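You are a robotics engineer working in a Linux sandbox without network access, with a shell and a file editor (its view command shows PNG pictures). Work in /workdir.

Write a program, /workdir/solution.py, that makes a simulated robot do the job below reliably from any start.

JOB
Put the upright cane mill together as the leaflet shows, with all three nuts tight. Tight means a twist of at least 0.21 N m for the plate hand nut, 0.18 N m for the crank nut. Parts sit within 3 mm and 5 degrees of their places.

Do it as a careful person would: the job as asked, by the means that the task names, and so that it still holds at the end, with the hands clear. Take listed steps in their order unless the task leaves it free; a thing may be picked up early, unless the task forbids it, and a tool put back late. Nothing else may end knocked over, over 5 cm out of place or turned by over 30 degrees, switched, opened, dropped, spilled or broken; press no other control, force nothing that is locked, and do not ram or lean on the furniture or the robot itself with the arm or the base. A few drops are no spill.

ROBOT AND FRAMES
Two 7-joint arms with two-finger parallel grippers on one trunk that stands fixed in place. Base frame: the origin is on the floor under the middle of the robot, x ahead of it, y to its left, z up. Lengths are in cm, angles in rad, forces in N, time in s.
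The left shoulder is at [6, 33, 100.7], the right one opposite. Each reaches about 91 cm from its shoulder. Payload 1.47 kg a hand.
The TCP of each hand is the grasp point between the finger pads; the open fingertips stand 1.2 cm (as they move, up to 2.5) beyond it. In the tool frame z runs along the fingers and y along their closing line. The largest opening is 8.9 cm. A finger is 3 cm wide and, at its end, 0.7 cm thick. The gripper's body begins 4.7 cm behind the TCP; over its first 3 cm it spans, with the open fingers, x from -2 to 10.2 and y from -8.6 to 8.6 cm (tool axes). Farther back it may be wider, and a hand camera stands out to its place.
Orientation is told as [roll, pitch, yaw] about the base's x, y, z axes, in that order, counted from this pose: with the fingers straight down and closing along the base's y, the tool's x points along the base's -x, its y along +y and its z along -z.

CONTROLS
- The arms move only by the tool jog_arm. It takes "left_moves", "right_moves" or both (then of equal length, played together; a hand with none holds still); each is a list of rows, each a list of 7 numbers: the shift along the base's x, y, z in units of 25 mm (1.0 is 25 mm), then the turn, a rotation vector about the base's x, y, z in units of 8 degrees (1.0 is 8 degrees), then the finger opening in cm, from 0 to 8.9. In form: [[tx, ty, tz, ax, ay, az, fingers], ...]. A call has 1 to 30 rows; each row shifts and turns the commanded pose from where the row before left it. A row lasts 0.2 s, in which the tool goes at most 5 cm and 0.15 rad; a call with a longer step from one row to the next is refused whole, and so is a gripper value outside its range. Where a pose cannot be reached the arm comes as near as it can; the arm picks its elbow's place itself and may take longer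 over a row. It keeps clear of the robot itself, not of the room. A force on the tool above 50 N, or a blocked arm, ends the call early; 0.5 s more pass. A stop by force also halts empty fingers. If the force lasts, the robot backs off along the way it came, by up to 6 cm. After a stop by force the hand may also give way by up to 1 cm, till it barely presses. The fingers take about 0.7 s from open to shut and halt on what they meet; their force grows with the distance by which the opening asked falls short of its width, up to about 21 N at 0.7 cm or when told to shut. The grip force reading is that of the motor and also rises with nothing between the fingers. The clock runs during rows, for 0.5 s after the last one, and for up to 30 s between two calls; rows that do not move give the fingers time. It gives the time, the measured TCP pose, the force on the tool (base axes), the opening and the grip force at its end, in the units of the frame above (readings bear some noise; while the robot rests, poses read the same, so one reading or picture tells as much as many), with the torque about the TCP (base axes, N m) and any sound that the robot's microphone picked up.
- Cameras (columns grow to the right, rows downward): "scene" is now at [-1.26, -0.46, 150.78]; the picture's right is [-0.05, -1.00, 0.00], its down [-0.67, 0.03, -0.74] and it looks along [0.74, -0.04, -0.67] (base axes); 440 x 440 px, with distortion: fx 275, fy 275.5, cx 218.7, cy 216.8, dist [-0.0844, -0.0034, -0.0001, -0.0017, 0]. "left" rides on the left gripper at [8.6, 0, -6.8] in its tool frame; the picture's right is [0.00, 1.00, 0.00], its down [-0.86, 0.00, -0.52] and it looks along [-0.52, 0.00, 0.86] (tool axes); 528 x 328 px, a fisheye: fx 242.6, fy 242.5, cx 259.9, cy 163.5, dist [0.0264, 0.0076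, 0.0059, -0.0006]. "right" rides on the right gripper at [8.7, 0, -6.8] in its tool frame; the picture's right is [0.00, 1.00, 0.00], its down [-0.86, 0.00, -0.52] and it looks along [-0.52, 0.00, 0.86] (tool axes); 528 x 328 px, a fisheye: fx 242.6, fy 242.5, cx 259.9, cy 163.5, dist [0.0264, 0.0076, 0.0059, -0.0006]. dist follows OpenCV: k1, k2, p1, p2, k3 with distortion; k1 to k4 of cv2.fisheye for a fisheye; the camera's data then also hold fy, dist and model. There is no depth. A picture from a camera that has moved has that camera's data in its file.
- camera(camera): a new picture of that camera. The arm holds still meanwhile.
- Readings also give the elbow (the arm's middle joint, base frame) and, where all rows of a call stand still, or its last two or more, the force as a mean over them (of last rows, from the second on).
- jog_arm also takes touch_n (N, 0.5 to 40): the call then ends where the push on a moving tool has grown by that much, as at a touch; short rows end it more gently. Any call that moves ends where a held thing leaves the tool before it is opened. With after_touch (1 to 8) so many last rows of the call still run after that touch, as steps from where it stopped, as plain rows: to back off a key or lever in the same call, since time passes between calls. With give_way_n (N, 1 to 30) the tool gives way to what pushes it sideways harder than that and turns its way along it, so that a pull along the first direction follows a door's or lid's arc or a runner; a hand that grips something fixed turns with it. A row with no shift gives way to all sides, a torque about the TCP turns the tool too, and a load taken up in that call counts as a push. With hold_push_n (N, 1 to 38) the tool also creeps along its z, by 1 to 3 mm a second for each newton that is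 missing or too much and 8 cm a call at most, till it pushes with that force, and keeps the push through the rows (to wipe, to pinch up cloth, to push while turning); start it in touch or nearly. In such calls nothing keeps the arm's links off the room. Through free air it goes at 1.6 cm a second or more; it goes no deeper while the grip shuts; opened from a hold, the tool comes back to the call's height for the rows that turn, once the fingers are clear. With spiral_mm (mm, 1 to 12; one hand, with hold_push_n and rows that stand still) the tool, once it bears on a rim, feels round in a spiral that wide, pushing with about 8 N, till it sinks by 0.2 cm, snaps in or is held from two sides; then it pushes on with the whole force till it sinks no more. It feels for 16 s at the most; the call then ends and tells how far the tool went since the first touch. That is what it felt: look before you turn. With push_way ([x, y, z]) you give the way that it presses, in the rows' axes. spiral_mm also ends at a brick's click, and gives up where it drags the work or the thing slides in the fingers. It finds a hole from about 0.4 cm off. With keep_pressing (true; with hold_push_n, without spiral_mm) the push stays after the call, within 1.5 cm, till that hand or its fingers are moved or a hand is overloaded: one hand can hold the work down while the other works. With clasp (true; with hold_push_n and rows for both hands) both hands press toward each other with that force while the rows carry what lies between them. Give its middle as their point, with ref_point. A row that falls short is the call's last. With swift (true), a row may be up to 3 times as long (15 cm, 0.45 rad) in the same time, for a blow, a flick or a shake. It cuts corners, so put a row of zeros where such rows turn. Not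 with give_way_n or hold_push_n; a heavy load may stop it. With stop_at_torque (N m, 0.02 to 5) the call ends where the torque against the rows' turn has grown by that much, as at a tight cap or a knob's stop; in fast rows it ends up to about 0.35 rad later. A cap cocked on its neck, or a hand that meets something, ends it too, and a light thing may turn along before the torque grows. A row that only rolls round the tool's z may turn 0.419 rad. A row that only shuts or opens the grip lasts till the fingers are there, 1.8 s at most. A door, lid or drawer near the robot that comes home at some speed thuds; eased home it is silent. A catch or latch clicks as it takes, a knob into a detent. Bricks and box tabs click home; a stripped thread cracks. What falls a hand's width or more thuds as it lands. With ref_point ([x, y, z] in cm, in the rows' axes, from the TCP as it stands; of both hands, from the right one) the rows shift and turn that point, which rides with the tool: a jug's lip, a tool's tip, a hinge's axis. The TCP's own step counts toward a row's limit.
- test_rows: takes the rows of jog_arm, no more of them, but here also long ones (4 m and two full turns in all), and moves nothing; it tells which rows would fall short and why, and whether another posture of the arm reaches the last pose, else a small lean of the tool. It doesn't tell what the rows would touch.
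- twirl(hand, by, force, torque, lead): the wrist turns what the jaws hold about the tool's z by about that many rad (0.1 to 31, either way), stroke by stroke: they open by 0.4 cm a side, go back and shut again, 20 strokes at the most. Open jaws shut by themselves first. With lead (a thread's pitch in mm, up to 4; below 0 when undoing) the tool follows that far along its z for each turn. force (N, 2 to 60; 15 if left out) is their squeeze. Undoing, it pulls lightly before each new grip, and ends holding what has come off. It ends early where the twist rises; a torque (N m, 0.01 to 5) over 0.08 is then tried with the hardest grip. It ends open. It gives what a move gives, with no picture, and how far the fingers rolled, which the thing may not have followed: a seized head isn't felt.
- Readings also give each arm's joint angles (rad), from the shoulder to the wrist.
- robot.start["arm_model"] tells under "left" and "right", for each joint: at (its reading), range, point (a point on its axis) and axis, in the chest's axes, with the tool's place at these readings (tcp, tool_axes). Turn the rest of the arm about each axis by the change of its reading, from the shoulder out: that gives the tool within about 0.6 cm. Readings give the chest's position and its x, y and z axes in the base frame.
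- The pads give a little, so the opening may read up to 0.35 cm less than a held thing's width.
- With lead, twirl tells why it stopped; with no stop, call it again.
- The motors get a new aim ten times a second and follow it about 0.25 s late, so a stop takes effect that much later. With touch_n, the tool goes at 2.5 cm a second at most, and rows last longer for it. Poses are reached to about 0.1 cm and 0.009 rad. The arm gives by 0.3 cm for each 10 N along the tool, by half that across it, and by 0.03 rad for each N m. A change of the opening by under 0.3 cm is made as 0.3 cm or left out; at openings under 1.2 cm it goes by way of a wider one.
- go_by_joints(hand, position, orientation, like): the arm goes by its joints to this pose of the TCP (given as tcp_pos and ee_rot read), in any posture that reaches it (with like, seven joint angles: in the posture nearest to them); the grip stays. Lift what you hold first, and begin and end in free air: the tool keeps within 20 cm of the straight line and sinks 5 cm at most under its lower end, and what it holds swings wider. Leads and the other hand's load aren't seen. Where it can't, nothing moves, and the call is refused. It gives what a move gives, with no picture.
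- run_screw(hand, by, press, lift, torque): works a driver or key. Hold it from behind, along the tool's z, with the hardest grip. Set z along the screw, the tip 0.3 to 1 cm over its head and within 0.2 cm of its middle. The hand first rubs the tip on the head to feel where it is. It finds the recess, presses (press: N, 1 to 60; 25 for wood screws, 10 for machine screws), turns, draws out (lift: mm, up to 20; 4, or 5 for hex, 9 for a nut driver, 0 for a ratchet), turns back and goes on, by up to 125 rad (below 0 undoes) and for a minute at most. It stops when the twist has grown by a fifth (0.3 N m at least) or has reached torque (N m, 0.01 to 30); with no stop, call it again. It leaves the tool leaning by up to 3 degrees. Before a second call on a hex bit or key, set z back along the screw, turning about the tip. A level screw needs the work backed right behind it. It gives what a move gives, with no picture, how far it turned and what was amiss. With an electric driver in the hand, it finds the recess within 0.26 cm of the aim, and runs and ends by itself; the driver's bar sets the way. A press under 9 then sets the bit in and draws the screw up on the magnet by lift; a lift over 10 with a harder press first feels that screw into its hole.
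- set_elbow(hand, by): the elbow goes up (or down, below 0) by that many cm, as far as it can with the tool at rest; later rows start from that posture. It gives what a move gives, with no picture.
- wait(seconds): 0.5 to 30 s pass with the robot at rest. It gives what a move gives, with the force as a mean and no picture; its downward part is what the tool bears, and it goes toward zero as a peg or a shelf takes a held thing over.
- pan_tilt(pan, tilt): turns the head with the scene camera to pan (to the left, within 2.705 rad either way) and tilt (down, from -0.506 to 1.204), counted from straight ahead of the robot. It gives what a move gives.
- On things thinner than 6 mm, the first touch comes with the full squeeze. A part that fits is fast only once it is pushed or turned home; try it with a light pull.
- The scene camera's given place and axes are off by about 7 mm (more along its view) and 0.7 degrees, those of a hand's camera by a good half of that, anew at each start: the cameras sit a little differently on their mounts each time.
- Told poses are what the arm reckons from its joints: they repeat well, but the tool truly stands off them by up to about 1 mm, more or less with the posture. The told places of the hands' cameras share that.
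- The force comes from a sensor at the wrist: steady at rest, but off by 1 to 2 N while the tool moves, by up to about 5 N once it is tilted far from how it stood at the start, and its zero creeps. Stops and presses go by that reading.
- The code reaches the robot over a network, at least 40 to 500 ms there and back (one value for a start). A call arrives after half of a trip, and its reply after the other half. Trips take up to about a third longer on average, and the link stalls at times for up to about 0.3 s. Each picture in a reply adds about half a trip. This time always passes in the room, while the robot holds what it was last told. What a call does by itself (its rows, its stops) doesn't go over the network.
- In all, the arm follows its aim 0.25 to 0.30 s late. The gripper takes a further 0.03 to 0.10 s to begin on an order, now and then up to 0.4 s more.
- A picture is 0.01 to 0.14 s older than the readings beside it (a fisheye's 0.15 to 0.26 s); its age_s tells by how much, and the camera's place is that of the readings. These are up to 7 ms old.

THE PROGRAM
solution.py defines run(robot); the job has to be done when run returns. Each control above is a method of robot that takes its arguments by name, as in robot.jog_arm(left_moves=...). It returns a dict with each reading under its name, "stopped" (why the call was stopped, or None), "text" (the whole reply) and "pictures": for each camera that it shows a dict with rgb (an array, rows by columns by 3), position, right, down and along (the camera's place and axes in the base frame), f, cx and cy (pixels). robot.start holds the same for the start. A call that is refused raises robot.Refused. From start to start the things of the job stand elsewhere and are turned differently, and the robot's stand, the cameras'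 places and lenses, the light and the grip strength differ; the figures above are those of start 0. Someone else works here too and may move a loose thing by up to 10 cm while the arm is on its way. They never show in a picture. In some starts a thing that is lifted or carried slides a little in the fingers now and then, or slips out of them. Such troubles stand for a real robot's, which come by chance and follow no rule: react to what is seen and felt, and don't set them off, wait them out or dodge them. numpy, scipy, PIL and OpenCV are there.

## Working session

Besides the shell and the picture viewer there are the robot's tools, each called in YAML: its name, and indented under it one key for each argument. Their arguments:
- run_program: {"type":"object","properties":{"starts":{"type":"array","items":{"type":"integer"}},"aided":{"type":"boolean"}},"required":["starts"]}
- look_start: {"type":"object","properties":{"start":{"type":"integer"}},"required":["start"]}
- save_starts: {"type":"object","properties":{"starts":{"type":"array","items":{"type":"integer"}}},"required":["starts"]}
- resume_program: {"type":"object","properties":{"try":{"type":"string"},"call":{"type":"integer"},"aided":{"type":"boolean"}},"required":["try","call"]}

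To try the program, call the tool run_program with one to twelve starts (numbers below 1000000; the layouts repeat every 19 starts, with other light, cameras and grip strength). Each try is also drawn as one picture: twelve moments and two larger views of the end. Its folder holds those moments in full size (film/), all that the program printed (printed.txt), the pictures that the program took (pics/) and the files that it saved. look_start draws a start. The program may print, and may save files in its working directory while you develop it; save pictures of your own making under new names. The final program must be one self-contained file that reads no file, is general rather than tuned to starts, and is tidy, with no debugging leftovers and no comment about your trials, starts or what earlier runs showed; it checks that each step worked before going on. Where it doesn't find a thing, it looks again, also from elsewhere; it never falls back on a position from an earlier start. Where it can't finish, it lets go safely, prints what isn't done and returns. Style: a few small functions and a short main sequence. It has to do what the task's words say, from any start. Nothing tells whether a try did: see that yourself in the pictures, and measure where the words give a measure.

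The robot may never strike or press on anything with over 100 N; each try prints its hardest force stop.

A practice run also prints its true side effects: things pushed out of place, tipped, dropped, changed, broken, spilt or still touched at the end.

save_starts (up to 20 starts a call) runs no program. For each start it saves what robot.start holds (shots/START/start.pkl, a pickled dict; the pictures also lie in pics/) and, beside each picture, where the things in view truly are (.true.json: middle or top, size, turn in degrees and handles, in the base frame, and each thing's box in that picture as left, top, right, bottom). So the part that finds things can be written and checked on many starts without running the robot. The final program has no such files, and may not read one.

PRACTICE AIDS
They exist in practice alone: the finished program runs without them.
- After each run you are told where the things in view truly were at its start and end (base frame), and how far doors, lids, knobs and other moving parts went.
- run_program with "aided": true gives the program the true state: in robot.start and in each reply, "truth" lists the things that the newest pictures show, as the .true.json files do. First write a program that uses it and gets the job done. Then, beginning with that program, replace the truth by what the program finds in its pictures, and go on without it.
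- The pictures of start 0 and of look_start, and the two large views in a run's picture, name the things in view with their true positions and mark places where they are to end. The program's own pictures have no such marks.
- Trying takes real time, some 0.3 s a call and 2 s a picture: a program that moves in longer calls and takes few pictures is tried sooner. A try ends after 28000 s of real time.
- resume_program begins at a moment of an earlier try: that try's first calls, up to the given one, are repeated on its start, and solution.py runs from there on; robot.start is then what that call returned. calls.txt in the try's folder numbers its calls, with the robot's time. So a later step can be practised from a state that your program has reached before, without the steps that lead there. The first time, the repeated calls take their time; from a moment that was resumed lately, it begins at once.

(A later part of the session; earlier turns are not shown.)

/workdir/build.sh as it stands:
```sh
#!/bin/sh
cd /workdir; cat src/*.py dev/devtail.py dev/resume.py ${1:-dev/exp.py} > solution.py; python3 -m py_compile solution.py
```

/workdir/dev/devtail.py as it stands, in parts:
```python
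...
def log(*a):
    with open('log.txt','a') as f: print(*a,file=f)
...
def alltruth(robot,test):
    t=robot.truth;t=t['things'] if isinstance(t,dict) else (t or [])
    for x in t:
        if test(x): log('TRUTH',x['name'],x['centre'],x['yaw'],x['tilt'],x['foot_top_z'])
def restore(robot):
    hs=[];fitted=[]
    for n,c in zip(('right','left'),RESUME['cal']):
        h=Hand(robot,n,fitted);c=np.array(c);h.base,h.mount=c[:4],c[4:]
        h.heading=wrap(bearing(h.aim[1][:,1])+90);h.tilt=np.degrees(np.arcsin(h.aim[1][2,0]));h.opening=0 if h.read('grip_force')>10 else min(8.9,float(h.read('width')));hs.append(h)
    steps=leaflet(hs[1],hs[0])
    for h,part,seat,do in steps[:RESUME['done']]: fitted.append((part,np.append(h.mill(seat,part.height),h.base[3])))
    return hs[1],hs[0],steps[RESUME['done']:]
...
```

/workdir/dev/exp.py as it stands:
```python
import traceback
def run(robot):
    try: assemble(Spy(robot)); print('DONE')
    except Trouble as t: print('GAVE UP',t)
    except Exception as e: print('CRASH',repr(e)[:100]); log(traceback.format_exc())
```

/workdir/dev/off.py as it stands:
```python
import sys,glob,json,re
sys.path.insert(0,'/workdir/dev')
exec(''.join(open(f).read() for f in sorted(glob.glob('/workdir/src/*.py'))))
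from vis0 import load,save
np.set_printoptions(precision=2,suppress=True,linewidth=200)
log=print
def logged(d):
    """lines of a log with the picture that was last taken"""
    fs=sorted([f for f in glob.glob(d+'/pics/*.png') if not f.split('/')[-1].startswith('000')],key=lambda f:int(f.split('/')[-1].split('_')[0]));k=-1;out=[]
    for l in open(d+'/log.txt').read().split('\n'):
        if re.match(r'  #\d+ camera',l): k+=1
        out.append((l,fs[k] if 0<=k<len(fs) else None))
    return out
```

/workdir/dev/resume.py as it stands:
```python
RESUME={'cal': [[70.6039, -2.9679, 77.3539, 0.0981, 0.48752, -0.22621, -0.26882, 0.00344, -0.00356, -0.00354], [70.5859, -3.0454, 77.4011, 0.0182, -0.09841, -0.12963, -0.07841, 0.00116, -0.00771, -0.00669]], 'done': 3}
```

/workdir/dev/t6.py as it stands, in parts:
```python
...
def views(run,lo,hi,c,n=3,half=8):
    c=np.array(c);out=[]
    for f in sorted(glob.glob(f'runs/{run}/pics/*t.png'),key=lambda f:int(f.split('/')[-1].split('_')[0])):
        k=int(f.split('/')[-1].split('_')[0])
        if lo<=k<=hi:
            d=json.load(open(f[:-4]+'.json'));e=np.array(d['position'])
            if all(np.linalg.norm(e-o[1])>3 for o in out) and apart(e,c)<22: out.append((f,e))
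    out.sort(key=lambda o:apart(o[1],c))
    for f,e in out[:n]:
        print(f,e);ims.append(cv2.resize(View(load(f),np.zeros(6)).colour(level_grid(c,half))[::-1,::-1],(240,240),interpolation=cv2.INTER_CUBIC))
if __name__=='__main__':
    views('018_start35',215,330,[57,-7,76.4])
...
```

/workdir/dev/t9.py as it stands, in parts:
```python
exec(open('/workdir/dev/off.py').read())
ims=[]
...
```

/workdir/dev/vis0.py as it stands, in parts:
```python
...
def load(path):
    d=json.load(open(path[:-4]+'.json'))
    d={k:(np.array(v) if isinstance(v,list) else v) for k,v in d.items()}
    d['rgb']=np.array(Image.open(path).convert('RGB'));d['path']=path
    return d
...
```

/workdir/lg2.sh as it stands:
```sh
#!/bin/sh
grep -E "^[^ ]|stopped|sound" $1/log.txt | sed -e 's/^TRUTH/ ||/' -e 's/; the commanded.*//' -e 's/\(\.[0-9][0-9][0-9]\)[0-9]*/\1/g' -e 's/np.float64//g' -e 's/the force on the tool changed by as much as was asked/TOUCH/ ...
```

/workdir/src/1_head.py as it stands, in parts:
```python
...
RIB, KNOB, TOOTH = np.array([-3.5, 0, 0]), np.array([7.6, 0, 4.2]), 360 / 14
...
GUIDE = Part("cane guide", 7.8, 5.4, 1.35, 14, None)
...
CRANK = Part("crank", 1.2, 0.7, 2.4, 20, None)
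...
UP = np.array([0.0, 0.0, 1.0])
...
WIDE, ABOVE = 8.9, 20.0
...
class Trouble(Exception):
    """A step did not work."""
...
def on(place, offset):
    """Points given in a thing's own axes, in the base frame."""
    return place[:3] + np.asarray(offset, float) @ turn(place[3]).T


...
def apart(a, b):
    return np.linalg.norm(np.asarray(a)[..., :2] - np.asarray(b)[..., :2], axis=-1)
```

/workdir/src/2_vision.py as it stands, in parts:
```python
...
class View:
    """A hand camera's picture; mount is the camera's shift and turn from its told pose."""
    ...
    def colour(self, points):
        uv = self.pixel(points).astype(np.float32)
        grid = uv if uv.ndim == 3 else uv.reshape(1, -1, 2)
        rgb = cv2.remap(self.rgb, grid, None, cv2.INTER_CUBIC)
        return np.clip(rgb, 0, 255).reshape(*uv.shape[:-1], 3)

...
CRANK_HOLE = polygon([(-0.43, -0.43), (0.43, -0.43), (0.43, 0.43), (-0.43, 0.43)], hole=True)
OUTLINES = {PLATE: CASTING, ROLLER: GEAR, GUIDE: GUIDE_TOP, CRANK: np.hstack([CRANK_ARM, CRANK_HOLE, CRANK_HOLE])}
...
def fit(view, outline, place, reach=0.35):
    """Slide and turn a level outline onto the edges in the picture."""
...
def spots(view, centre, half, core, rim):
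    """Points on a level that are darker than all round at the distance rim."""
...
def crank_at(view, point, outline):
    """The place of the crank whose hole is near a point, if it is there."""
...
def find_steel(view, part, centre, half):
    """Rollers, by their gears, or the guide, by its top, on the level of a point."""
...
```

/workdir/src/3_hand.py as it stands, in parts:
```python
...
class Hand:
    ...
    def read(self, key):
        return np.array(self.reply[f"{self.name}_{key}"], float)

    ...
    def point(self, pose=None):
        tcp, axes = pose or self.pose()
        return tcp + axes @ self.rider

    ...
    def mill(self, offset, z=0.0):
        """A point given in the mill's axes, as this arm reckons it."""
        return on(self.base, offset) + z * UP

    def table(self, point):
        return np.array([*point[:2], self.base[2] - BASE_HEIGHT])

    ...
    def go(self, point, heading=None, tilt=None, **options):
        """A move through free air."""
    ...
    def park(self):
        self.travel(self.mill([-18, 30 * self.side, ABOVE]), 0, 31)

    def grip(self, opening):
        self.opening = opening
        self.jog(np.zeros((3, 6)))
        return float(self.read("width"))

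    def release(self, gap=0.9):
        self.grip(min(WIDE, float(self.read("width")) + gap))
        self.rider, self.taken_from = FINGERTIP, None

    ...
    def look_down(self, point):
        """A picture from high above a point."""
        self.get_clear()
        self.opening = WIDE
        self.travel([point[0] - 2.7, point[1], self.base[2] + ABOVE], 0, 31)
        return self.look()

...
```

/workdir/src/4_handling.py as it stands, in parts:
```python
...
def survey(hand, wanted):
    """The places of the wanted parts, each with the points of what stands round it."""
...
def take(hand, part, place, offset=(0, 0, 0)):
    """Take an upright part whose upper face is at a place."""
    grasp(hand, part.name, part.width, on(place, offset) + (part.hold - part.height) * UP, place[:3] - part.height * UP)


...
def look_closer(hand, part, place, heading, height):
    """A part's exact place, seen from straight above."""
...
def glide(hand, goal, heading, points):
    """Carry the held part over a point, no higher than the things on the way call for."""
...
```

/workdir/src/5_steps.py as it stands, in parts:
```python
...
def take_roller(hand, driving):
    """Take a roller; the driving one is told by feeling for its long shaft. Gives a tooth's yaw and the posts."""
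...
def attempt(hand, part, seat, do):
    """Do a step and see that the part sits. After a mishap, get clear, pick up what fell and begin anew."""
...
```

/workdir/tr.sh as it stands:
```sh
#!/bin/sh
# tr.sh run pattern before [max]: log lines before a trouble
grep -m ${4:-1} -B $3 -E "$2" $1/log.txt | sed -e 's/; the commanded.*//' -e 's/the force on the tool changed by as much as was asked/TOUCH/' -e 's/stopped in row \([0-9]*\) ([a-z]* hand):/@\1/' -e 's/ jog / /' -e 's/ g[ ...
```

resume_program:
  try: "022_start24"
  call: 272
  aided: true

```text
start 24: the program ran to its end; ended at 1187 s after 244 calls; force stops 0; side effects: none; picture: runs/023_start24/film.png
truly, at the start (base frame, cm): brass bush middle [57.0, -9.8, 75.1], turned -117.0 degrees; brass bush middle [51.9, -30.1, 75.1], turned -90.0 degrees; brass bush middle [56.6, -26.2, 75.1], turned -92.0 degrees; brass bush middle [62.7, -23.1, 75.1], turned -95.0 degrees; brass bush middle [58.7, -18.0, 75.1], turned -68.0 degrees; brass bush middle [64.0, -31.7, 75.1], turned -66.0 degrees; driving roller middle [71.0, 37.5, 81.7], turned -90.0 degrees; side roller middle [71.0, 29.0, 79.9], turned -90.0 degrees; side roller middle [71.0, 20.5, 79.9], turned -90.0 degrees; cane guide middle [71.1, 14.2, 78.6], turned -90.0 degrees; spacer sleeve middle [58.1, -41.3, 78.0], turned -101.0 degrees; spacer sleeve middle [56.7, -32.8, 78.0], turned -64.0 degrees; mill top plate middle [56.7, 20.2, 75.5], turned -90.0 degrees; mill crank middle [75.3, -26.9, 76.7], turned -81.0 degrees; plate hand nut middle [70.6, -18.3, 74.9], turned -90.0 degrees; plate hand nut middle [69.3, -25.5, 74.9], turned -122.0 degrees
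truly, at the end (base frame, cm): brass bush middle [70.6, -3.0, 77.3], turned -116.0 degrees; brass bush middle [67.5, -6.8, 77.3], turned -90.0 degrees; brass bush middle [56.6, -26.2, 75.1], turned -92.0 degrees; brass bush middle [62.7, -23.1, 75.1], turned -95.0 degrees; brass bush middle [58.7, -18.0, 75.1], turned -68.0 degrees; brass bush middle [67.4, 0.8, 77.3], turned -71.0 degrees; driving roller middle [71.0, 37.5, 81.7], turned -90.0 degrees; side roller middle [71.0, 29.0, 79.9], turned -90.0 degrees; side roller middle [71.0, 20.5, 79.9], turned -90.0 degrees; cane guide middle [71.1, 14.2, 78.6], turned -90.0 degrees; spacer sleeve middle [52.8, -3.1, 75.0], turned 137.0 degrees; spacer sleeve middle [56.7, -32.8, 78.0], turned -64.0 degrees; mill top plate middle [56.7, 20.2, 75.5], turned -90.0 degrees; mill crank middle [75.3, -26.9, 76.7], turned -81.0 degrees; plate hand nut middle [70.6, -18.3, 74.9], turned -90.0 degrees; plate hand nut middle [55.6, -7.1, 74.9], turned -22.0 degrees
DONE
```

```bash
cd /workdir; ./lg2.sh runs/023_start24 300
```

```text
hints [(0.68, [50.0, -22.0, 75.0, 90.0]), (0.68, [50.0, -22.0, 75.0, 90.0]), (0.68, [50.0, -22.0, 75.0, 90.0]), (0.68, [50.0, -22.0, 75.0, 90.0])]
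near [ 49.79 -22.08  75.05  90.  ] [(0.81, [49.8, -22.0, 75.1, 90.0]), (0.81, [49.9, -22.0, 75.1, 90.0]), (0.81, [50.0, -22.0, 75.1, 90.0])] || spacer sleeve [49.9, -22.0, 75.0] -1.0 90 [73.6, 76.5]
shift [ 49.76 -21.99  74.55] 90.0 0 1.275
grasp spacer sleeve [ 49.76 -21.99  73.95] 90.0 [-0.02  0.    3.08]
  #40 jog r t631.0 [55.71 1.06 77.04] [0.004 -0.002 2.794] F[0.5 0.5 0.6] T[-0.08 0.07 -0.01] w2.04 g27.8 {'touch_n': 3} @28 TOUCH
near [ 55.6    1.01  73.95 160.  ] [(0.77, [55.8, 0.9, 75.1, 162.0]), (0.77, [55.8, 1.0, 75.1, 162.0])] || spacer sleeve [55.7, 1.0, 75.0] -110.0 90 [73.6, 76.5]
grasp spacer sleeve [59.58 -0.29 75.05] 162.0 [-2.48 -0.01  4.58]
  #57 jog r t680.1 [53.95 0.97 78.67] [-0.002 0.873 -3.139] F[1.5 0.9 0.6] T[-0.1 0.16 -0.11] w2.04 g28.1 {'touch_n': 3} @8 TOUCH
near [ 55.6    1.01  73.95 160.  ] [] || spacer sleeve [55.9, 1.0, 78.0] 113.0 0 [74.0, 82.0]
AFTER || plate hand nut [50.9, -16.4, 75.4] 74.0 90 [73.4, 77.3]
hints [(0.83, [51.0, -16.0, 75.0, 168.0]), (0.77, [50.0, -16.0, 75.0, 156.0]), (0.66, [50.0, -17.0, 75.0, 174.0]), (0.58, [59.0, -1.0, 75.0, 102.0])]
near [ 50.56 -16.32  75.37 168.  ] [(0.79, [50.7, -16.2, 75.4, 156.0])] || plate hand nut [50.9, -16.4, 75.4] 74.0 90 [73.4, 77.3]
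shift [ 50.68 -16.22  74.55] -24.0 0 1.44
grasp plate hand nut [ 50.68 -16.22  73.95] -24.0 [-0.03  0.    3.03]
  #105 jog r t790.6 [55.64 -7.04 76.97] [0.0 -0.004 2.789] F[0.3 0.7 0.6] T[-0.09 0.03 -0.01] w2.88 g28.2 {'touch_n': 3} @26 TOUCH
near [ 55.61  -6.99  73.95 160.  ] [(0.78, [55.6, -7.1, 75.4, 168.0])] || plate hand nut [55.9, -7.1, 75.4] 77.0 90 [73.4, 77.3]
grasp plate hand nut [56.87 -7.37 75.37] 168.0 [-0.71  0.    2.55]
  #122 jog r t841.4 [54.09 -7.14 76.79] [0.003 0.873 -3.136] F[1.3 1.1 1.0] T[-0.08 0.17 -0.15] w2.77 g27.8 {'touch_n': 3} @3 TOUCH
near [ 55.61  -6.99  73.95 160.  ] [] || plate hand nut [55.6, -7.1, 74.9] -22.0 0 [74.0, 75.9]
AFTER
hints [(0.71, [53.0, 10.0, 75.0, 324.0]), (0.7, [53.0, 11.0, 75.0, 270.0]), (0.7, [54.0, 10.0, 75.0, 36.0]), (0.51, [69.0, 12.0, 75.0, 264.0])]
near [ 53.12  10.39  75.25 324.  ] [(0.69, [53.1, 10.5, 75.3, 90.0]), (0.53, [67.9, 13.6, 75.3, 198.0])]
upended Fit(place=array([53.18, 10.61, 75.62, -0.  ]), swell=(0.071), quality=(1.0))
shift [52.95 10.41 74.55] 40.0 0 0.497
grasp crank nut [53.18 10.61 73.95] 40.0 [ 0.28 -0.    3.14]
  #171 jog r t964.2 [55.3 5.23 77.35] [0.001 -0.002 2.793] F[-0.4 0.7 0.9] T[-0.11 -0.04 -0.03] w2.49 g27.4 {'touch_n': 3} @30 TOUCH
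near [ 55.59   5.01  73.95 160.  ] [(0.69, [55.3, 5.1, 75.3, 30.0])]
shift [55.61  5.2  74.55] 30.0 0 -0.475
grasp crank nut [55.35  5.05 73.95] 30.0 [-0.41 -0.    3.41]
  #187 jog r t1014.3 [55.24 5.16 77.36] [0.002 -0.002 -0.349] F[-0.1 0.7 0.5] T[-0.07 -0.01 -0.01] w2.52 g28.4 {'touch_n': 3} @30 TOUCH
near [ 55.59   5.01  73.95 160.  ] [(0.69, [55.4, 5.1, 75.3, 270.0]), (0.5, [68.1, 14.7, 75.3, 186.0])]
upended Fit(place=array([55.47,  5.06, 75.62,  0.  ]), swell=(0.072), quality=(1.0))
grasp crank nut [56.6   4.65 75.25] 160.0 [-0.53  0.    2.6 ]
  #203 jog r t1065.3 [53.81 5.1 76.77] [0.0 0.874 -3.14] F[1.3 1.1 0.4] T[-0.07 0.11 -0.13] w2.49 g27.8 {'touch_n': 3} @30 TOUCH
near [ 55.59   5.01  73.95 160.  ] [(0.81, [56.1, 5.1, 75.3, 0.0])]
shift [55.85  5.11 74.55] 0.0 20 -0.312
grasp crank nut [56.15  5.11 73.95] 0.0 [ 0.04 -0.    3.18]
  #220 jog r t1119.7 [56.64 4.65 76.94] [0.002 0.351 -0.347] F[-0.2 0.8 0.2] T[-0.04 -0.06 0.0] w2.49 g27.9 {'touch_n': 3} @8 TOUCH
near [ 55.59   5.01  73.95 160.  ] [(0.82, [55.6, 5.1, 75.3, 156.0])]
grasp crank nut [56.74  4.6  75.25] 156.0 [-0.53 -0.    2.59]
  #236 jog r t1173.6 [54.03 5.11 76.77] [-0.002 0.871 -3.138] F[1.8 1.3 1.0] T[-0.09 0.16 -0.15] w2.52 g28.0 {'touch_n': 3} @30 TOUCH
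near [ 55.59   5.01  73.95 160.  ] []
AFTER || spacer sleeve [52.8, -3.1, 75.0] 137.0 90 [73.6, 76.5]
```

```bash
cd /workdir; cat > dev/exp_falll.py <<'EOF'
def topple(hand,part,xy,heading,points):
    t=hand.table(xy)
    glide(hand,[57,hand.point()[1]],hand.heading,points)
    glide(hand,t,heading,points)
    hand.go(t+1.5*UP,heading,-15,swing=4,step=.5)
    hand.release(6);hand.grip(WIDE)
    hand.look_down(t-[5,0,0]);log('TOPPLED');alltruth(hand.robot,lambda x:x['tilt']>8 and x['name']!='leaflet')
def main(robot):
    left,right,steps=restore(robot)
    right.park()
    for k,(xy,hd) in enumerate([([57,2],-60),([56,4],-85),([55,4],-70)]):
        _,part,seat,do=steps[k]
        state=[0]
        def first(hand,part,seat):
            if state[0]: return do(hand,part,seat)
            state[0]=1
            if part is GUIDE:
                place, points = survey(hand, part)[0]
                place = look_closer(hand, part, place, 0, 5)
                hand.opening = 3
                hand.go(place[:3] + 5 * UP, 0)
                take(hand, part, place)
            else: points=take_roller(hand,k==1)[1]
            tf=hand.taken_from
            topple(hand,part,xy,hd,points)
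            hand.grip(0);hand.taken_from=tf
            raise Trouble('toppled')
        attempt(left,part,left.mill(seat),first)
EOF
./build.sh dev/exp_falll.py
```

```text
(no output)
```

resume_program:
  try: "021_start24"
  call: 125
  aided: true

```text
start 24: the program ran to its end; ended at 2074 s after 765 calls; force stops 0; side effects: none; picture: runs/024_start24/film.png
truly, at the start (base frame, cm): brass bush middle [57.0, -9.8, 75.1], turned -117.0 degrees; brass bush middle [51.9, -30.1, 75.1], turned -90.0 degrees; brass bush middle [56.6, -26.2, 75.1], turned -92.0 degrees; brass bush middle [62.7, -23.1, 75.1], turned -95.0 degrees; brass bush middle [58.7, -18.0, 75.1], turned -68.0 degrees; brass bush middle [64.0, -31.7, 75.1], turned -66.0 degrees; driving roller middle [71.0, 37.5, 81.7], turned -90.0 degrees; side roller middle [71.0, 29.0, 79.9], turned -90.0 degrees; side roller middle [71.0, 20.5, 79.9], turned -90.0 degrees; cane guide middle [71.1, 14.2, 78.6], turned -90.0 degrees; spacer sleeve middle [58.1, -41.3, 78.0], turned -101.0 degrees; spacer sleeve middle [56.7, -32.8, 78.0], turned -64.0 degrees; mill top plate middle [56.7, 20.2, 75.5], turned -90.0 degrees; mill crank middle [75.3, -26.9, 76.7], turned -81.0 degrees; plate hand nut middle [70.6, -18.3, 74.9], turned -90.0 degrees; plate hand nut middle [69.3, -25.5, 74.9], turned -122.0 degrees
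truly, at the end (base frame, cm): brass bush middle [56.6, -26.2, 75.1], turned -92.0 degrees; brass bush middle [62.7, -23.1, 75.1], turned -95.0 degrees; brass bush middle [58.7, -18.0, 75.1], turned -68.0 degrees; brass bush middle [67.4, 0.8, 77.3], turned -71.0 degrees; driving roller middle [70.6, -3.0, 83.8], turned -90.0 degrees; side roller middle [67.4, -6.9, 82.0], turned -55.0 degrees; side roller middle [77.0, 20.6, 77.6], turned -87.0 degrees; cane guide middle [66.7, -3.0, 79.7], turned -90.0 degrees; spacer sleeve middle [58.1, -41.3, 78.0], turned -101.0 degrees; spacer sleeve middle [56.7, -32.8, 78.0], turned -64.0 degrees; mill top plate middle [56.7, 20.2, 75.5], turned -90.0 degrees; mill crank middle [75.3, -26.9, 76.7], turned -81.0 degrees; plate hand nut middle [70.6, -18.3, 74.9], turned -90.0 degrees; plate hand nut middle [69.3, -25.5, 74.9], turned -122.0 degrees; crank nut middle [72.9, -40.5, 74.9], turned -104.0 degrees; leaflet middle [91.3, -11.5, 87.3], turned -82.0 degrees
cane guide: toppled
cane guide: the cane guide does not go home
cane guide: the cane guide is not between the fingers
cane guide: it found no way there; nothing moved
cane guide: the cane guide is no longer where it was
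roller: toppled
roller: toppled
roller: the left hand falls short of its aim
DONE
```

```bash
cd /workdir; ./lg2.sh runs/024_start24 230
```

```text
STEP cane guide 0 2
survey 1 gprrr
closer cane guide [70.94 14.12 82.5   0.14] 0.0 1.0
grasp cane guide [70.94 14.12 74.7 ] 0.0 [-1.31 -0.01  7.75]
TOPPLED || cane guide [53.4, -1.8, 74.6] 170.0 90 [73.7, 75.6]
TROUBLE toppled 25
STEP cane guide 1 25
sits cane guide 0.3 [-0.02 -0.16  0.   29.02] -0.16
sits cane guide 0.36 [ 0.24 -0.19  0.   -5.46] -0.17
sits cane guide 0.21 [ 0.18 -0.05  0.   11.81] -0.03
hints [(0.87, [53.0, -3.0, 75.0, 258.0]), (0.86, [53.0, -3.0, 75.0, 258.0]), (0.84, [53.0, -3.0, 75.0, 258.0]), (0.65, [82.0, 8.0, 75.0, 192.0])]
near [ 53.28  -2.99  74.72 258.  ] [(0.82, [53.3, -3.0, 74.7, 258.0])] || cane guide [53.4, -1.8, 74.6] 170.0 90 [73.7, 75.6]
shift [53.01 -4.41 74.6 ] -102.0 -20 1.245
grasp cane guide [53.3  -3.04 74.  ] -102.0 [-1.14 -0.    3.46]
  #77 jog l t414.4 [53.43 -7.81 76.86] [0.0 -0.349 0.35] F[0.1 0.3 0.7] T[-0.07 0.04 0.0] w1.68 g27.6 {'touch_n': 3} @7 TOUCH
near [  55.59   -7.05   74.   -160.  ] [(0.82, [55.7, -7.0, 74.7, 198.0]), (0.76, [57.8, -6.3, 74.7, 18.0])] || cane guide [56.6, -6.5, 74.6] 111.0 90 [73.7, 75.6]
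grasp cane guide [60.42 -5.41 74.72] -162.0 [-3.09 -0.01  5.46]
  #98 jog l t471.7 [68.8 14.06 82.05] [-0.003 0.873 3.136] F[0.6 0.4 0.3] T[-0.07 -0.01 -0.03] w1.68 g27.8 {'touch_n': 3} @16 TOUCH
touch [ 0.06 -0.03  1.47]
  #100 jog l t490.7 [68.74 14.09 81.85] [0.002 0.873 -3.124] F[0.3 0.4 0.7] T[-0.06 0.08 -0.01] w1.29 g28.3 {'touch_n': 3} @4 TOUCH
touch [0.   0.03 1.27]
  #102 jog l t509.7 [69.06 14.15 81.77] [-0.004 0.867 -3.126] F[0.4 1.4 1.1] T[-0.07 0.03 -0.06] w1.29 g28.2 {'touch_n': 3} @4 TOUCH
touch [0.28 0.11 1.18]
  #104 jog l t528.6 [68.79 14.11 81.71] [0.004 0.885 3.119] F[0.7 1.1 0.8] T[-0.07 0.06 -0.07] w1.29 g28.0 {'touch_n': 3} @4 TOUCH
touch [ 0.12 -0.06  1.16]
TROUBLE the cane guide does not go home 105
STEP cane guide 2 105
  #110 jog l t563.0 [54.81 -7.23 77.66] [0.0 -0.696 0.318] F[0.5 0.5 0.6] T[-0.09 0.1 -0.02] w1.29 g28.0 {'touch_n': 3} @22 TOUCH
sits cane guide 0.36 [-0.02  0.19  0.   -1.61] -0.27
sits cane guide 0.27 [-0.16  0.18  0.   -3.25] -0.15
sits cane guide 0.21 [0.19 0.09 0.   4.69] -0.17
hints [(0.91, [55.0, -8.0, 75.0, 198.0]), (0.86, [55.0, -8.0, 75.0, 198.0]), (0.65, [82.0, 8.0, 75.0, 192.0]), (0.58, [83.0, 8.0, 75.0, 6.0])]
near [ 55.09  -7.55  74.72 198.  ] [(0.88, [55.2, -7.5, 74.7, 198.0])] || cane guide [56.2, -7.1, 74.6] 108.0 90 [73.7, 75.6]
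shift [53.92 -7.97 74.6 ] 18.0 20 0.962
grasp cane guide [55.25 -7.54 74.  ] 18.0 [ 1.13 -0.    3.51]
  #163 jog l t696.4 [53.46 0.09 76.92] [0.004 0.352 -2.792] F[0.0 0.3 0.0] T[-0.07 0.0 0.0] w1.68 g28.4 {'touch_n': 3} @7 TOUCH
near [  55.58    0.95   74.   -160.  ] [(0.82, [55.6, 0.8, 74.7, 204.0]), (0.76, [57.6, 1.6, 74.7, 18.0])] || cane guide [56.5, 1.4, 74.6] 111.0 90 [73.7, 75.6]
TROUBLE the cane guide is not between the fingers 175
STEP cane guide 3 175
sits cane guide 0.55 [-0.03  0.24  0.    7.98] -0.25
sits cane guide 0.27 [ 0.52 -0.01  0.    7.77] 0.13
sits cane guide 0.24 [0.24 0.11 0.   0.78] 0.22
hints [(0.84, [54.0, -7.0, 75.0, 204.0]), (0.65, [82.0, 8.0, 75.0, 192.0]), (0.59, [83.0, 8.0, 75.0, 204.0])]
near [ 53.95  -7.49  74.72 204.  ] [] || cane guide [55.0, -6.9, 74.6] 111.0 90 [73.7, 75.6]
near [ 81.64   7.79  74.72 192.  ] []
survey 2 bbbccgnnprrr
TROUBLE it found no way there; nothing moved 234
STEP cane guide 4 234
sits cane guide 0.36 [0.02 0.15 0.   2.63] -0.29
sits cane guide 0.21 [ 0.37 -0.26  0.   19.53] -0.13
sits cane guide 0.15 [ 0.23 -0.12  0.   35.75] -0.03
hints [(0.85, [54.0, -7.0, 75.0, 204.0]), (0.83, [54.0, -7.0, 75.0, 204.0]), (0.67, [82.0, 8.0, 75.0, 192.0])]
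near [ 53.95  -7.41  74.72 204.  ] [] || cane guide [55.0, -6.9, 74.6] 111.0 90 [73.7, 75.6]
near [ 81.64   7.78  74.72 192.  ] []
survey 5 bbbccgnnprrrs
closer cane guide [  51.93   22.48   82.5  -165.1 ] -0.0 0.33
TROUBLE the cane guide is no longer where it was 304
STEP cane guide 5 304
sits cane guide 0.36 [-0.06  0.02  0.    2.66] -0.19
sits cane guide 0.15 [ 0.18  0.03  0.   17.2 ] -0.05
sits cane guide 0.24 [ 0.45  0.8   0.   21.36] 0.28
hints [(0.85, [54.0, -7.0, 75.0, 204.0]), (0.83, [54.0, -7.0, 75.0, 204.0]), (0.66, [82.0, 8.0, 75.0, 192.0]), (0.57, [83.0, 8.0, 75.0, 204.0])]
near [ 53.94  -7.45  74.72 204.  ] [(0.84, [54.0, -7.5, 74.7, 204.0])] || cane guide [55.0, -6.9, 74.6] 111.0 90 [73.7, 75.6]
shift [52.69 -8.02 74.6 ] 24.0 20 1.210
grasp cane guide [53.97 -7.45 74.  ] 24.0 [ 1.11 -0.    3.48]
  #357 jog l t1133.2 [53.53 0.18 76.87] [0.002 0.351 -2.794] F[0.1 -0.1 -0.1] T[-0.01 0.01 0.01] w1.68 g27.6 {'touch_n': 3} @7 TOUCH
near [  55.58    0.95   74.   -160.  ] [(0.83, [55.6, 1.0, 74.7, 198.0]), (0.77, [57.7, 1.7, 74.7, 18.0])] || cane guide [56.7, 1.5, 74.6] 110.0 90 [73.7, 75.6]
grasp cane guide [60.39  2.53 74.72] -162.0 [-3.05 -0.01  5.46]
  #377 jog l t1188.0 [68.8 14.08 82.12] [0.0 0.872 3.138] F[0.9 0.2 0.6] T[-0.06 0.03 -0.01] w1.68 g28.2 {'touch_n': 3} @15 TOUCH
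touch [ 0.08 -0.02  1.57]
  #378 jog l t1198.4 [68.74 13.99 80.41] [-0.051 0.896 3.101] F[1.3 0.7 0.5] T[-0.03 0.02 0.02] w1.32 g28.1 {'hold_push_n': 8, 'spiral_mm': 3} the left tool went since the first touch: [-0.06, -0.14, -1.68] @3 it sank and bears ag
  #379 jog l t1199.6 [68.81 14.07 80.47] [-0.014 0.88 3.126] F[-2.2 0.8 0.6] T[0.01 -0.1 -0.09] w1.29 g27.9 {'touch_n': 3} @2 TOUCH
touch [ 0.13  0.02 -0.06]
near [  55.58    0.95   74.   -160.  ] []
survey 1 gprrr
closer cane guide [70.92 14.12 82.5   1.13] 0.0 1.0
grasp cane guide [70.92 14.12 74.7 ] 1.134 [-1.37  0.    7.78]
held cane guide [66.68 -3.02 87.14] [ 0.04 -0.05] 1.4 0.01 0.76 || cane guide [66.9, -3.0, 83.3] -90.0 0 [79.4, 87.2]
  #407 jog l t1258.1 [66.14 -3.1 85.27] [-0.002 0.246 -3.14] F[0.3 -0.2 0.5] T[-0.04 0.02 0.01] w1.29 g28.1 {'touch_n': 3} @14 TOUCH
touch [ 0.02 -0.04  1.59]
  #408 jog l t1265.3 [65.75 -3.29 83.69] [-0.035 0.253 3.138] F[1.6 0.4 0.5] T[-0.01 -0.04 0.0] w1.29 g27.9 {'hold_push_n': 8, 'spiral_mm': 3} the left tool went since the first touch: [-0.43, -0.15, -1.57] @3 it sank and bears ag
  #409 jog l t1267.0 [65.84 -3.08 83.69] [-0.003 0.243 -3.136] F[0.3 -0.2 0.8] T[-0.02 -0.06 0.01] w1.29 g28.2 {'touch_n': 3} @4 TOUCH
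touch [-0.3  -0.01  0.01]
sits cane guide 1.0 [-0.03  0.    0.    0.81] 0.02 || cane guide [66.7, -3.0, 79.7] -90.0 0 [75.8, 83.6]
STEP roller 0 414
survey 1 prrr
closer roller [70.98 37.45 82.8   0.  ] 0.0 0.94
grasp roller [70.98 37.45 74.3 ] 0.0 [-3.18  0.02 11.16]
TOPPLED || driving roller [57.0, -5.5, 76.7] -175.0 85 [73.4, 79.9]
TROUBLE toppled 442
STEP roller 1 442
sits roller 0.2 [-0.26  0.09  0.    0.  ] 0.03
sits roller 0.23 [ 0.17 -0.07  0.   -0.  ] -0.07
sits roller 0.26 [-0.16 -0.11  0.    0.  ] -0.11
hints [(0.82, [57.0, -3.0, 76.0, 276.0]), (0.79, [57.0, -3.0, 76.0, 276.0]), (0.75, [57.0, -2.0, 76.0, 276.0])]
near [ 56.53  -2.97  76.2  276.  ] [(0.8, [56.9, -3.0, 76.2, 276.0])] || driving roller [57.0, -5.5, 76.7] -175.0 85 [73.4, 79.9]
shift [56.7  -1.45 75.3 ] -84.0 0 -0.146
grasp roller [56.86 -2.99 74.  ] -84.0 [1.58 0.   3.71]
  #492 jog l t1453.9 [57.08 1.5 77.75] [0.002 0.0 0.349] F[-0.1 -0.1 -2.0] T[-0.01 -0.03 0.01] w4.48 g28.1 {'touch_n': 3} @27 TOUCH
near [  55.58    0.95   74.   -160.  ] [(0.79, [55.9, 1.1, 76.2, 198.0])] || driving roller [53.2, 0.3, 76.6] 109.0 86 [73.4, 79.8]
grasp roller [60.6   2.57 75.86] -162.0 [-3.45  0.    4.88]
  #512 jog l t1515.7 [69.93 37.5 81.57] [0.004 0.808 -3.138] F[0.4 -0.1 -2.4] T[-0.05 0.07 0.03] w4.48 g27.4 {'touch_n': 3} @16 TOUCH
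touch [0.1  0.06 1.41]
  #513 jog l t1528.0 [70.01 37.4 79.71] [-0.001 0.813 -3.126] F[1.4 0.3 -0.9] T[-0.09 0.11 0.0] w4.48 g27.9 {'hold_push_n': 8, 'spiral_mm': 3} the left tool went since the first touch: [0.04, -0.12, -0.08] @3 it sank and bears aga
touch [ 0.19 -0.02 -0.21]
near [  55.58    0.95   74.   -160.  ] []
survey 1 gprrr
closer roller [70.94 37.42 82.8  -0.  ] 0.01 0.98
grasp roller [70.94 37.42 74.3 ] 0.0 [-3.12  0.02 11.2 ]
held roller [70.55 -3.05 94.06] [-0.11 -0.  ] -0.0 0.0 0.38 || driving roller [70.6, -3.0, 93.0] -90.0 1 [85.6, 100.4]
  #547 jog l t1602.8 [69.75 -3.05 87.98] [0.002 0.351 3.14] F[0.5 0.2 -0.9] T[-0.11 0.0 0.0] w1.01 g27.7 {'touch_n': 3} @25 TOUCH
touch [ 0.08 -0.05 -0.01]
sits roller 0.9 [ 0.04 -0.01  0.   -0.  ] 0.02 || driving roller [70.6, -3.0, 83.8] -90.0 0 [76.4, 91.2]
STEP roller 0 552
survey 1 cprr
closer roller [70.96 28.96 82.8   0.  ] 0.0 0.98
grasp roller [70.96 28.96 74.3 ] 0.0 [-3.25 -0.04 11.19]
TOPPLED || side roller [57.7, -3.3, 76.5] -160.0 85 [73.4, 79.7]
TROUBLE toppled 580
STEP roller 1 580
sits roller 0.2 [-0.02 -0.11  0.    0.  ] -0.09
sits roller 0.25 [ 0.15  0.14  0.   -0.  ] 0.02
sits roller 0.26 [0.13 0.   0.   0.  ] -0.06
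hints []
closer roller [70.59 -3.06 84.9  -0.  ] 0.01 0.99
survey 1 cpr
closer roller [70.95 20.45 82.8  -0.  ] 0.0 1.0
grasp roller [70.95 20.45 74.3 ] 0.0 [-3.2  -0.02 11.17]
TROUBLE the left hand falls short of its aim 643
STEP roller 2 643
  #648 jog l t1791.5 [70.19 20.43 87.84] [0.0 0.352 -3.138] F[0.0 0.3 -1.6] T[-0.1 -0.06 -0.03] w1.01 g28.1 {'touch_n': 3} @15 TOUCH
sits roller 0.19 [-0.16  0.08  0.   -0.  ] -0.01
sits roller 0.27 [ 0.27 -0.12  0.    0.  ] -0.06
sits roller 0.24 [ 0.07  0.02  0.   -0.  ] -0.12
hints [(0.81, [57.0, -5.0, 76.0, 294.0]), (0.8, [57.0, -4.0, 76.0, 294.0]), (0.75, [57.0, -4.0, 76.0, 294.0]), (0.74, [77.0, 21.0, 76.0, 174.0])]
near [ 57.05  -4.85  76.2  294.  ] [(0.81, [57.1, -4.7, 76.2, 294.0])] || side roller [57.2, -5.2, 76.5] -154.0 85 [72.6, 80.4]
shift [56.47 -3.25 75.3 ] -66.0 20 0.253
grasp roller [57.1  -4.66 74.  ] -66.0 [1.07 0.   4.27]
  #699 jog l t1915.4 [57.93 1.79 77.63] [0.002 0.352 0.349] F[-0.2 -0.1 -2.4] T[-0.01 -0.08 -0.01] w4.48 g27.4 {'touch_n': 3} @28 TOUCH
near [  55.58    0.95   74.   -160.  ] [(0.8, [56.1, 1.4, 76.2, 198.0])] || side roller [55.1, 1.2, 76.5] 111.0 85 [72.5, 80.5]
grasp roller [60.76  2.91 75.86] -162.0 [-3.43  0.    4.87]
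  #719 jog l t1976.0 [69.93 29.01 81.5] [0.005 0.803 -3.138] F[2.8 0.8 -2.2] T[-0.07 0.01 -0.04] w4.45 g27.7 {'touch_n': 3} @16 TOUCH
touch [0.1  0.03 1.35]
  #720 jog l t1989.0 [69.97 28.96 79.66] [-0.004 0.805 3.136] F[2.3 0.1 0.0] T[-0.09 0.1 -0.01] w4.45 g28.2 {'hold_push_n': 8, 'spiral_mm': 3} the left tool went since the first touch: [0.04, -0.02, -0.06] @3 it sank and bears aga
touch [ 0.16  0.02 -0.23]
near [  55.58    0.95   74.   -160.  ] []
closer roller [70.59 -3.06 84.9  -0.  ] 0.01 0.95
survey 1 cpr
closer roller [70.91 29.   82.8  -0.  ] 0.0 0.99
grasp roller [70.91 29.   74.3 ] 0.0 [-3.18 -0.01 11.17]
held roller [67.36 -6.85 88.91] [ 0.02 -0.08] 0.0 0.01 0.44 || side roller [67.5, -6.9, 86.0] -55.0 1 [80.4, 91.6]
  #759 jog l t2066.4 [66.54 -7.03 87.98] [0.0 0.349 -3.009] F[0.4 0.3 -1.1] T[-0.13 0.08 -0.02] w1.01 g28.4 {'touch_n': 3} @25 TOUCH
touch [-0.01 -0.03 -0.01]
sits roller 0.99 [ 0.08 -0.05  0.   -0.  ] 0.02 || side roller [67.4, -6.9, 82.0] -55.0 0 [76.4, 87.5]
```

```bash
cd /workdir; ./tr.sh runs/024_start24 "TROUBLE the left hand falls" 8 1 330; cat > dev/t10.py <<'EOF'
exec(open('/workdir/dev/off.py').read())
from multiprocessing import Pool
def job(a):
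    f,M=a;v=View(load(f),M);out=[]
    if v.eye[2]<104: return out
    c=np.array([*v.eye[:2],74])
    for p in spots(v,c+1.2*UP,26,.4,.85):
        q=crank_at(v,p,OUTLINES[CRANK])
        if q is not None: out.append(('c',f,q,fit(v,OUTLINES[CRANK],q),fit(v,CRANK_HOLE,q),v.colour(on(q,KNOB))))
    for q in find_steel(v,GUIDE,c+8.5*UP,24): out.append(('g',f,q,fit(v,OUTLINES[GUIDE],q),None,None))
    return out
if __name__=='__main__':
    d=sys.argv[1];cal=[eval(l[l.rindex('['):]) for l in open(sys.argv[2]+'/log.txt') if l.startswith('cal ')]
    fs=[(f,np.array(cal['left' in f][4:])) for f in sorted(glob.glob(d+'/pics/*t.png'))]
    for o in Pool(8).map(job,fs):
        for k,f,q,a,b,col in o:
            if k=='g' and apart(q,(71,14.2))<.5: print('ok g',round(a.quality,2),round(a.swell,2),end=';');continue
            print(k,f.split('/')[-1][:-4],q.round(),round(a.quality,2),round(a.swell,2),b and (round(b.quality,2),round(b.swell,2)),col)
EOF
nproc; python3 dev/t10.py runs/024_start24 runs/021_start24 | sed 's/np.float64//g' | head -70
```

```text
  #637 l t1764.3 [70.15 20.43 85.93] [-0.003 0.349 -3.14] F[0.0 0.1 0.3] w3.0 {'touch_n': 6}
  #638 l t1766.2 [70.14 20.47 85.89] [0.002 0.349 -3.14] F[0.3 -0.2 0.4] w1.01 
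grasp roller [70.95 20.45 74.3 ] 0.0 [-3.2  -0.02 11.17]
  #639 l t1768.6 [70.11 20.47 90.13] [0.002 0.349 -3.14] F[0.3 -0.3 -2.2] w1.01 
  #640 l t1770.8 [56.73 20.44 90.1] [0.0 0.348 -3.14] F[0.1 0.2 -2.2] w1.01 
  #641 l t1774.0 [56.79 -6.82 90.59] [0.002 0.353 2.857] F[-0.2 1.5 4.4] w1.01 
  #642 l t1775.4 [56.88 -6.84 90.59] [0.005 0.358 2.855] F[-0.6 0.8 9.4] w1.01 
  #643 l t1776.8 [56.89 -6.8 90.58] [0.005 0.356 2.853] F[-0.9 0.6 14.5] w1.01 
TROUBLE the left hand falls short of its aim 643
2
c 156_right [ 75. -23.  75. -80.] 0.75 -0.03 ((1.0), (-0.05)) [132.05  77.32  51.21]
ok g 1.0 -0.01;ok g 1.0 0.01;ok g 1.0 0.0;c 183_left [ 75. -23.  75. -81.] 0.89 0.03 ((0.96), (0.01)) [99.65 59.17 42.8 ]
g 183_left [53.  0. 82. 77.] 0.73 0.02 None None
c 189_left [ 75. -23.  75. -81.] 0.95 0.02 ((1.0), (-0.0)) [93.66 52.27 33.18]
c 189_left [ 74. -22.  75. -81.] 0.55 -0.03 ((0.38), (-0.05)) [62.19 33.58 12.59]
c 192_left [ 75. -23.  75. -81.] 0.85 0.02 ((0.96), (-0.01)) [97.64 58.02 44.1 ]
c 192_left [ 71. -19.  75. 126.] 0.6 -0.0 ((0.92), (-0.0)) [175.95 159.56 161.09]
c 192_left [86.  2. 75. 94.] 0.55 -0.14 ((0.75), (-0.07)) [ 79.55 108.57 104.25]
c 192_left [ 74. -21.  75. -82.] 0.57 -0.03 ((0.58), (-0.04)) [67.36 33.47 11.83]
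c 195_left [ 75. -23.  75. -81.] 0.89 0.02 ((1.0), (0.01)) [91.63 48.6  27.72]
g 195_left [  73.  -19.   82. -190.] 0.7 -0.11 None None
g 198_left [ 54.  -0.  82. -99.] 0.73 0.04 None None
c 205_left [ 75. -23.  75. -82.] 0.87 0.01 ((1.0), (-0.01)) [88.77 46.66 29.17]
g 205_left [ 74.   6.  82. 165.] 0.67 0.09 None None
g 205_left [ 71. -23.  82. 100.] 0.76 -0.0 None None
c 221_left [ 75. -23.  75. -81.] 0.92 0.03 ((1.0), (0.0)) [94.23 53.4  34.44]
c 221_left [ 74. -21.  75. -81.] 0.57 -0.02 ((0.58), (-0.1)) [59.75 28.61  5.75]
c 224_left [ 75. -23.  75. -81.] 0.96 0.01 ((1.0), (-0.01)) [93.43 52.19 33.23]
c 250_left [ 75. -23.  75. -82.] 0.86 0.0 ((1.0), (-0.02)) [82.7  47.63 33.73]
g 250_left [ 70. -25.  82. -78.] 0.73 -0.06 None None
c 285_left [ 75. -23.  75. -81.] 0.88 0.02 ((0.92), (-0.01)) [97.91 57.01 42.23]
c 285_left [ 74. -22.  75. -81.] 0.59 -0.04 ((0.62), (-0.05)) [60.43 32.92 12.08]
c 288_left [ 75. -23.  75. -82.] 0.9 0.0 ((1.0), (-0.01)) [90.55 55.44 40.11]
g 288_left [  57.   -6.   82. -163.] 0.73 0.0 None None
c 291_left [ 75. -23.  75. -81.] 0.92 0.02 ((0.88), (-0.01)) [89.5  49.23 28.91]
g 291_left [  56.   -7.   82. -163.] 0.79 0.01 None None
g 291_left [  88.    1.   82. -183.] 0.7 0.06 None None
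c 298_left [ 81.   6.  75. -24.] 0.54 0.0 ((0.67), (-0.02)) [79.98 62.7  58.65]
c 301_left [ 75. -23.  75. -81.] 0.87 0.0 ((1.0), (-0.01)) [98.42 57.36 40.68]
g 301_left [57. -5. 82. 15.] 0.76 0.01 None None
c 307_left [ 99.  -6.  75. -24.] 0.58 -0.06 ((0.71), (-0.05)) [0. 0. 0.]
c 316_left [ 75. -23.  75. -81.] 0.88 0.01 ((1.0), (-0.01)) [86.57 45.21 28.7 ]
c 316_left [ 74. -21.  75. -81.] 0.59 -0.02 ((0.46), (-0.1)) [63.1  31.3  11.06]
g 316_left [  57.   -7.   82. -162.] 0.79 0.02 None None
c 320_left [ 75. -23.  75. -82.] 0.87 -0.01 ((1.0), (-0.02)) [91.42 51.14 32.88]
c 320_left [81.  8. 75. 35.] 0.58 0.06 ((0.62), (0.05)) [0. 0. 0.]
g 320_left [58. -8. 82. 21.] 0.79 0.01 None None
c 327_left [ 75. -23.  75. -81.] 0.9 0.01 ((1.0), (0.0)) [91.31 49.21 28.82]
c 327_left [ 74. -21.  75. -81.] 0.55 -0.04 ((0.58), (-0.27)) [ 94.   132.55 130.65]
g 327_left [ 70. -25.  82.  11.] 0.79 -0.05 None None
c 342_left [77. 21. 75. 86.] 0.51 0.05 ((0.58), (0.04)) [0. 0. 0.]
c 345_left [ 75. -23.  75. -81.] 0.79 0.01 ((0.92), (-0.01)) [104.05  59.49  41.53]
c 355_left [ 75. -23.  75. -82.] 0.96 0.01 ((1.0), (0.0)) [88.57 50.16 35.35]
c 355_left [ 74. -21.  75. -81.] 0.58 -0.04 ((0.5), (-0.05)) [58.31 26.95 10.5 ]
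g 355_left [  54.   -7.   82. -155.] 0.7 0.01 None None
c 358_left [ 75. -23.  75. -81.] 0.9 0.0 ((0.96), (-0.0)) [99.21 57.92 41.23]
c 358_left [86.  2. 75. 94.] 0.67 -0.14 ((0.79), (-0.14)) [ 80.93 113.92 110.54]
g 358_left [  56.   -6.   82. -162.] 0.79 0.02 None None
c 361_left [ 75. -23.  75. -81.] 0.97 0.03 ((0.96), (0.01)) [100.67  55.73  36.09]
c 361_left [ 74. -22.  75. -82.] 0.64 -0.05 ((0.67), (-0.07)) [68.22 32.92  9.54]
g 361_left [  55.   -7.   82. -160.] 0.82 0.02 None None
g 364_left [ 57.  -1.  82. -72.] 0.61 0.13 None None
g 364_left [ 53.  -2.  82. 125.] 0.7 -0.04 None None
c 370_left [ 75. -23.  75. -81.] 0.88 0.01 ((1.0), (-0.01)) [98.41 55.08 37.8 ]
c 370_left [ 75. -21.  75. -82.] 0.59 -0.04 ((0.46), (-0.06)) [49.74 28.9  13.2 ]
g 370_left [  52.   -7.   82. -159.] 0.73 -0.0 None None
c 386_left [ 75. -23.  75. -81.] 0.84 0.02 ((1.0), (-0.01)) [91.98 49.2  31.77]
c 386_left [81.  7. 75. 31.] 0.55 0.06 ((0.75), (0.06)) [103.32 124.75 119.67]
c 386_left [ 74. -21.  75. -82.] 0.59 -0.02 ((0.54), (-0.12)) [54.39 20.51  0.93]
c 386_left [ 74. -21.  75. -82.] 0.6 -0.02 ((0.5), (-0.12)) [54.32 20.42  0.95]
g 386_left [  56.   -7.   82. -160.] 0.76 0.03 None None
c 389_left [ 75. -23.  75. -81.] 0.86 0.01 ((0.96), (-0.01)) [84.36 46.23 30.25]
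c 389_left [81.  8. 75. 35.] 0.59 0.04 ((0.62), (0.06)) [0. 0. 0.]
c 396_left [ 75. -23.  75. -81.] 0.79 0.0 ((0.92), (-0.03)) [98.38 54.85 35.12]
g 402_left [  57.   -5.   82. -159.] 0.73 -0.03 None None
g 402_left [  68.  -15.   82. -154.] 0.76 0.04 None None
c 408_left [ 81.   6.  75. -23.] 0.58 -0.0 ((0.71), (-0.02)) [83.17 66.   62.13]
c 411_left [ 75. -23.  75. -81.] 0.96 0.02 ((1.0), (0.01)) [94.03 54.41 37.83]
g 411_left [ 71. -23.  82. 105.] 0.73 -0.05 None None
g 411_left [ 70. -18.  82. -85.] 0.55 -0.1 None None
```

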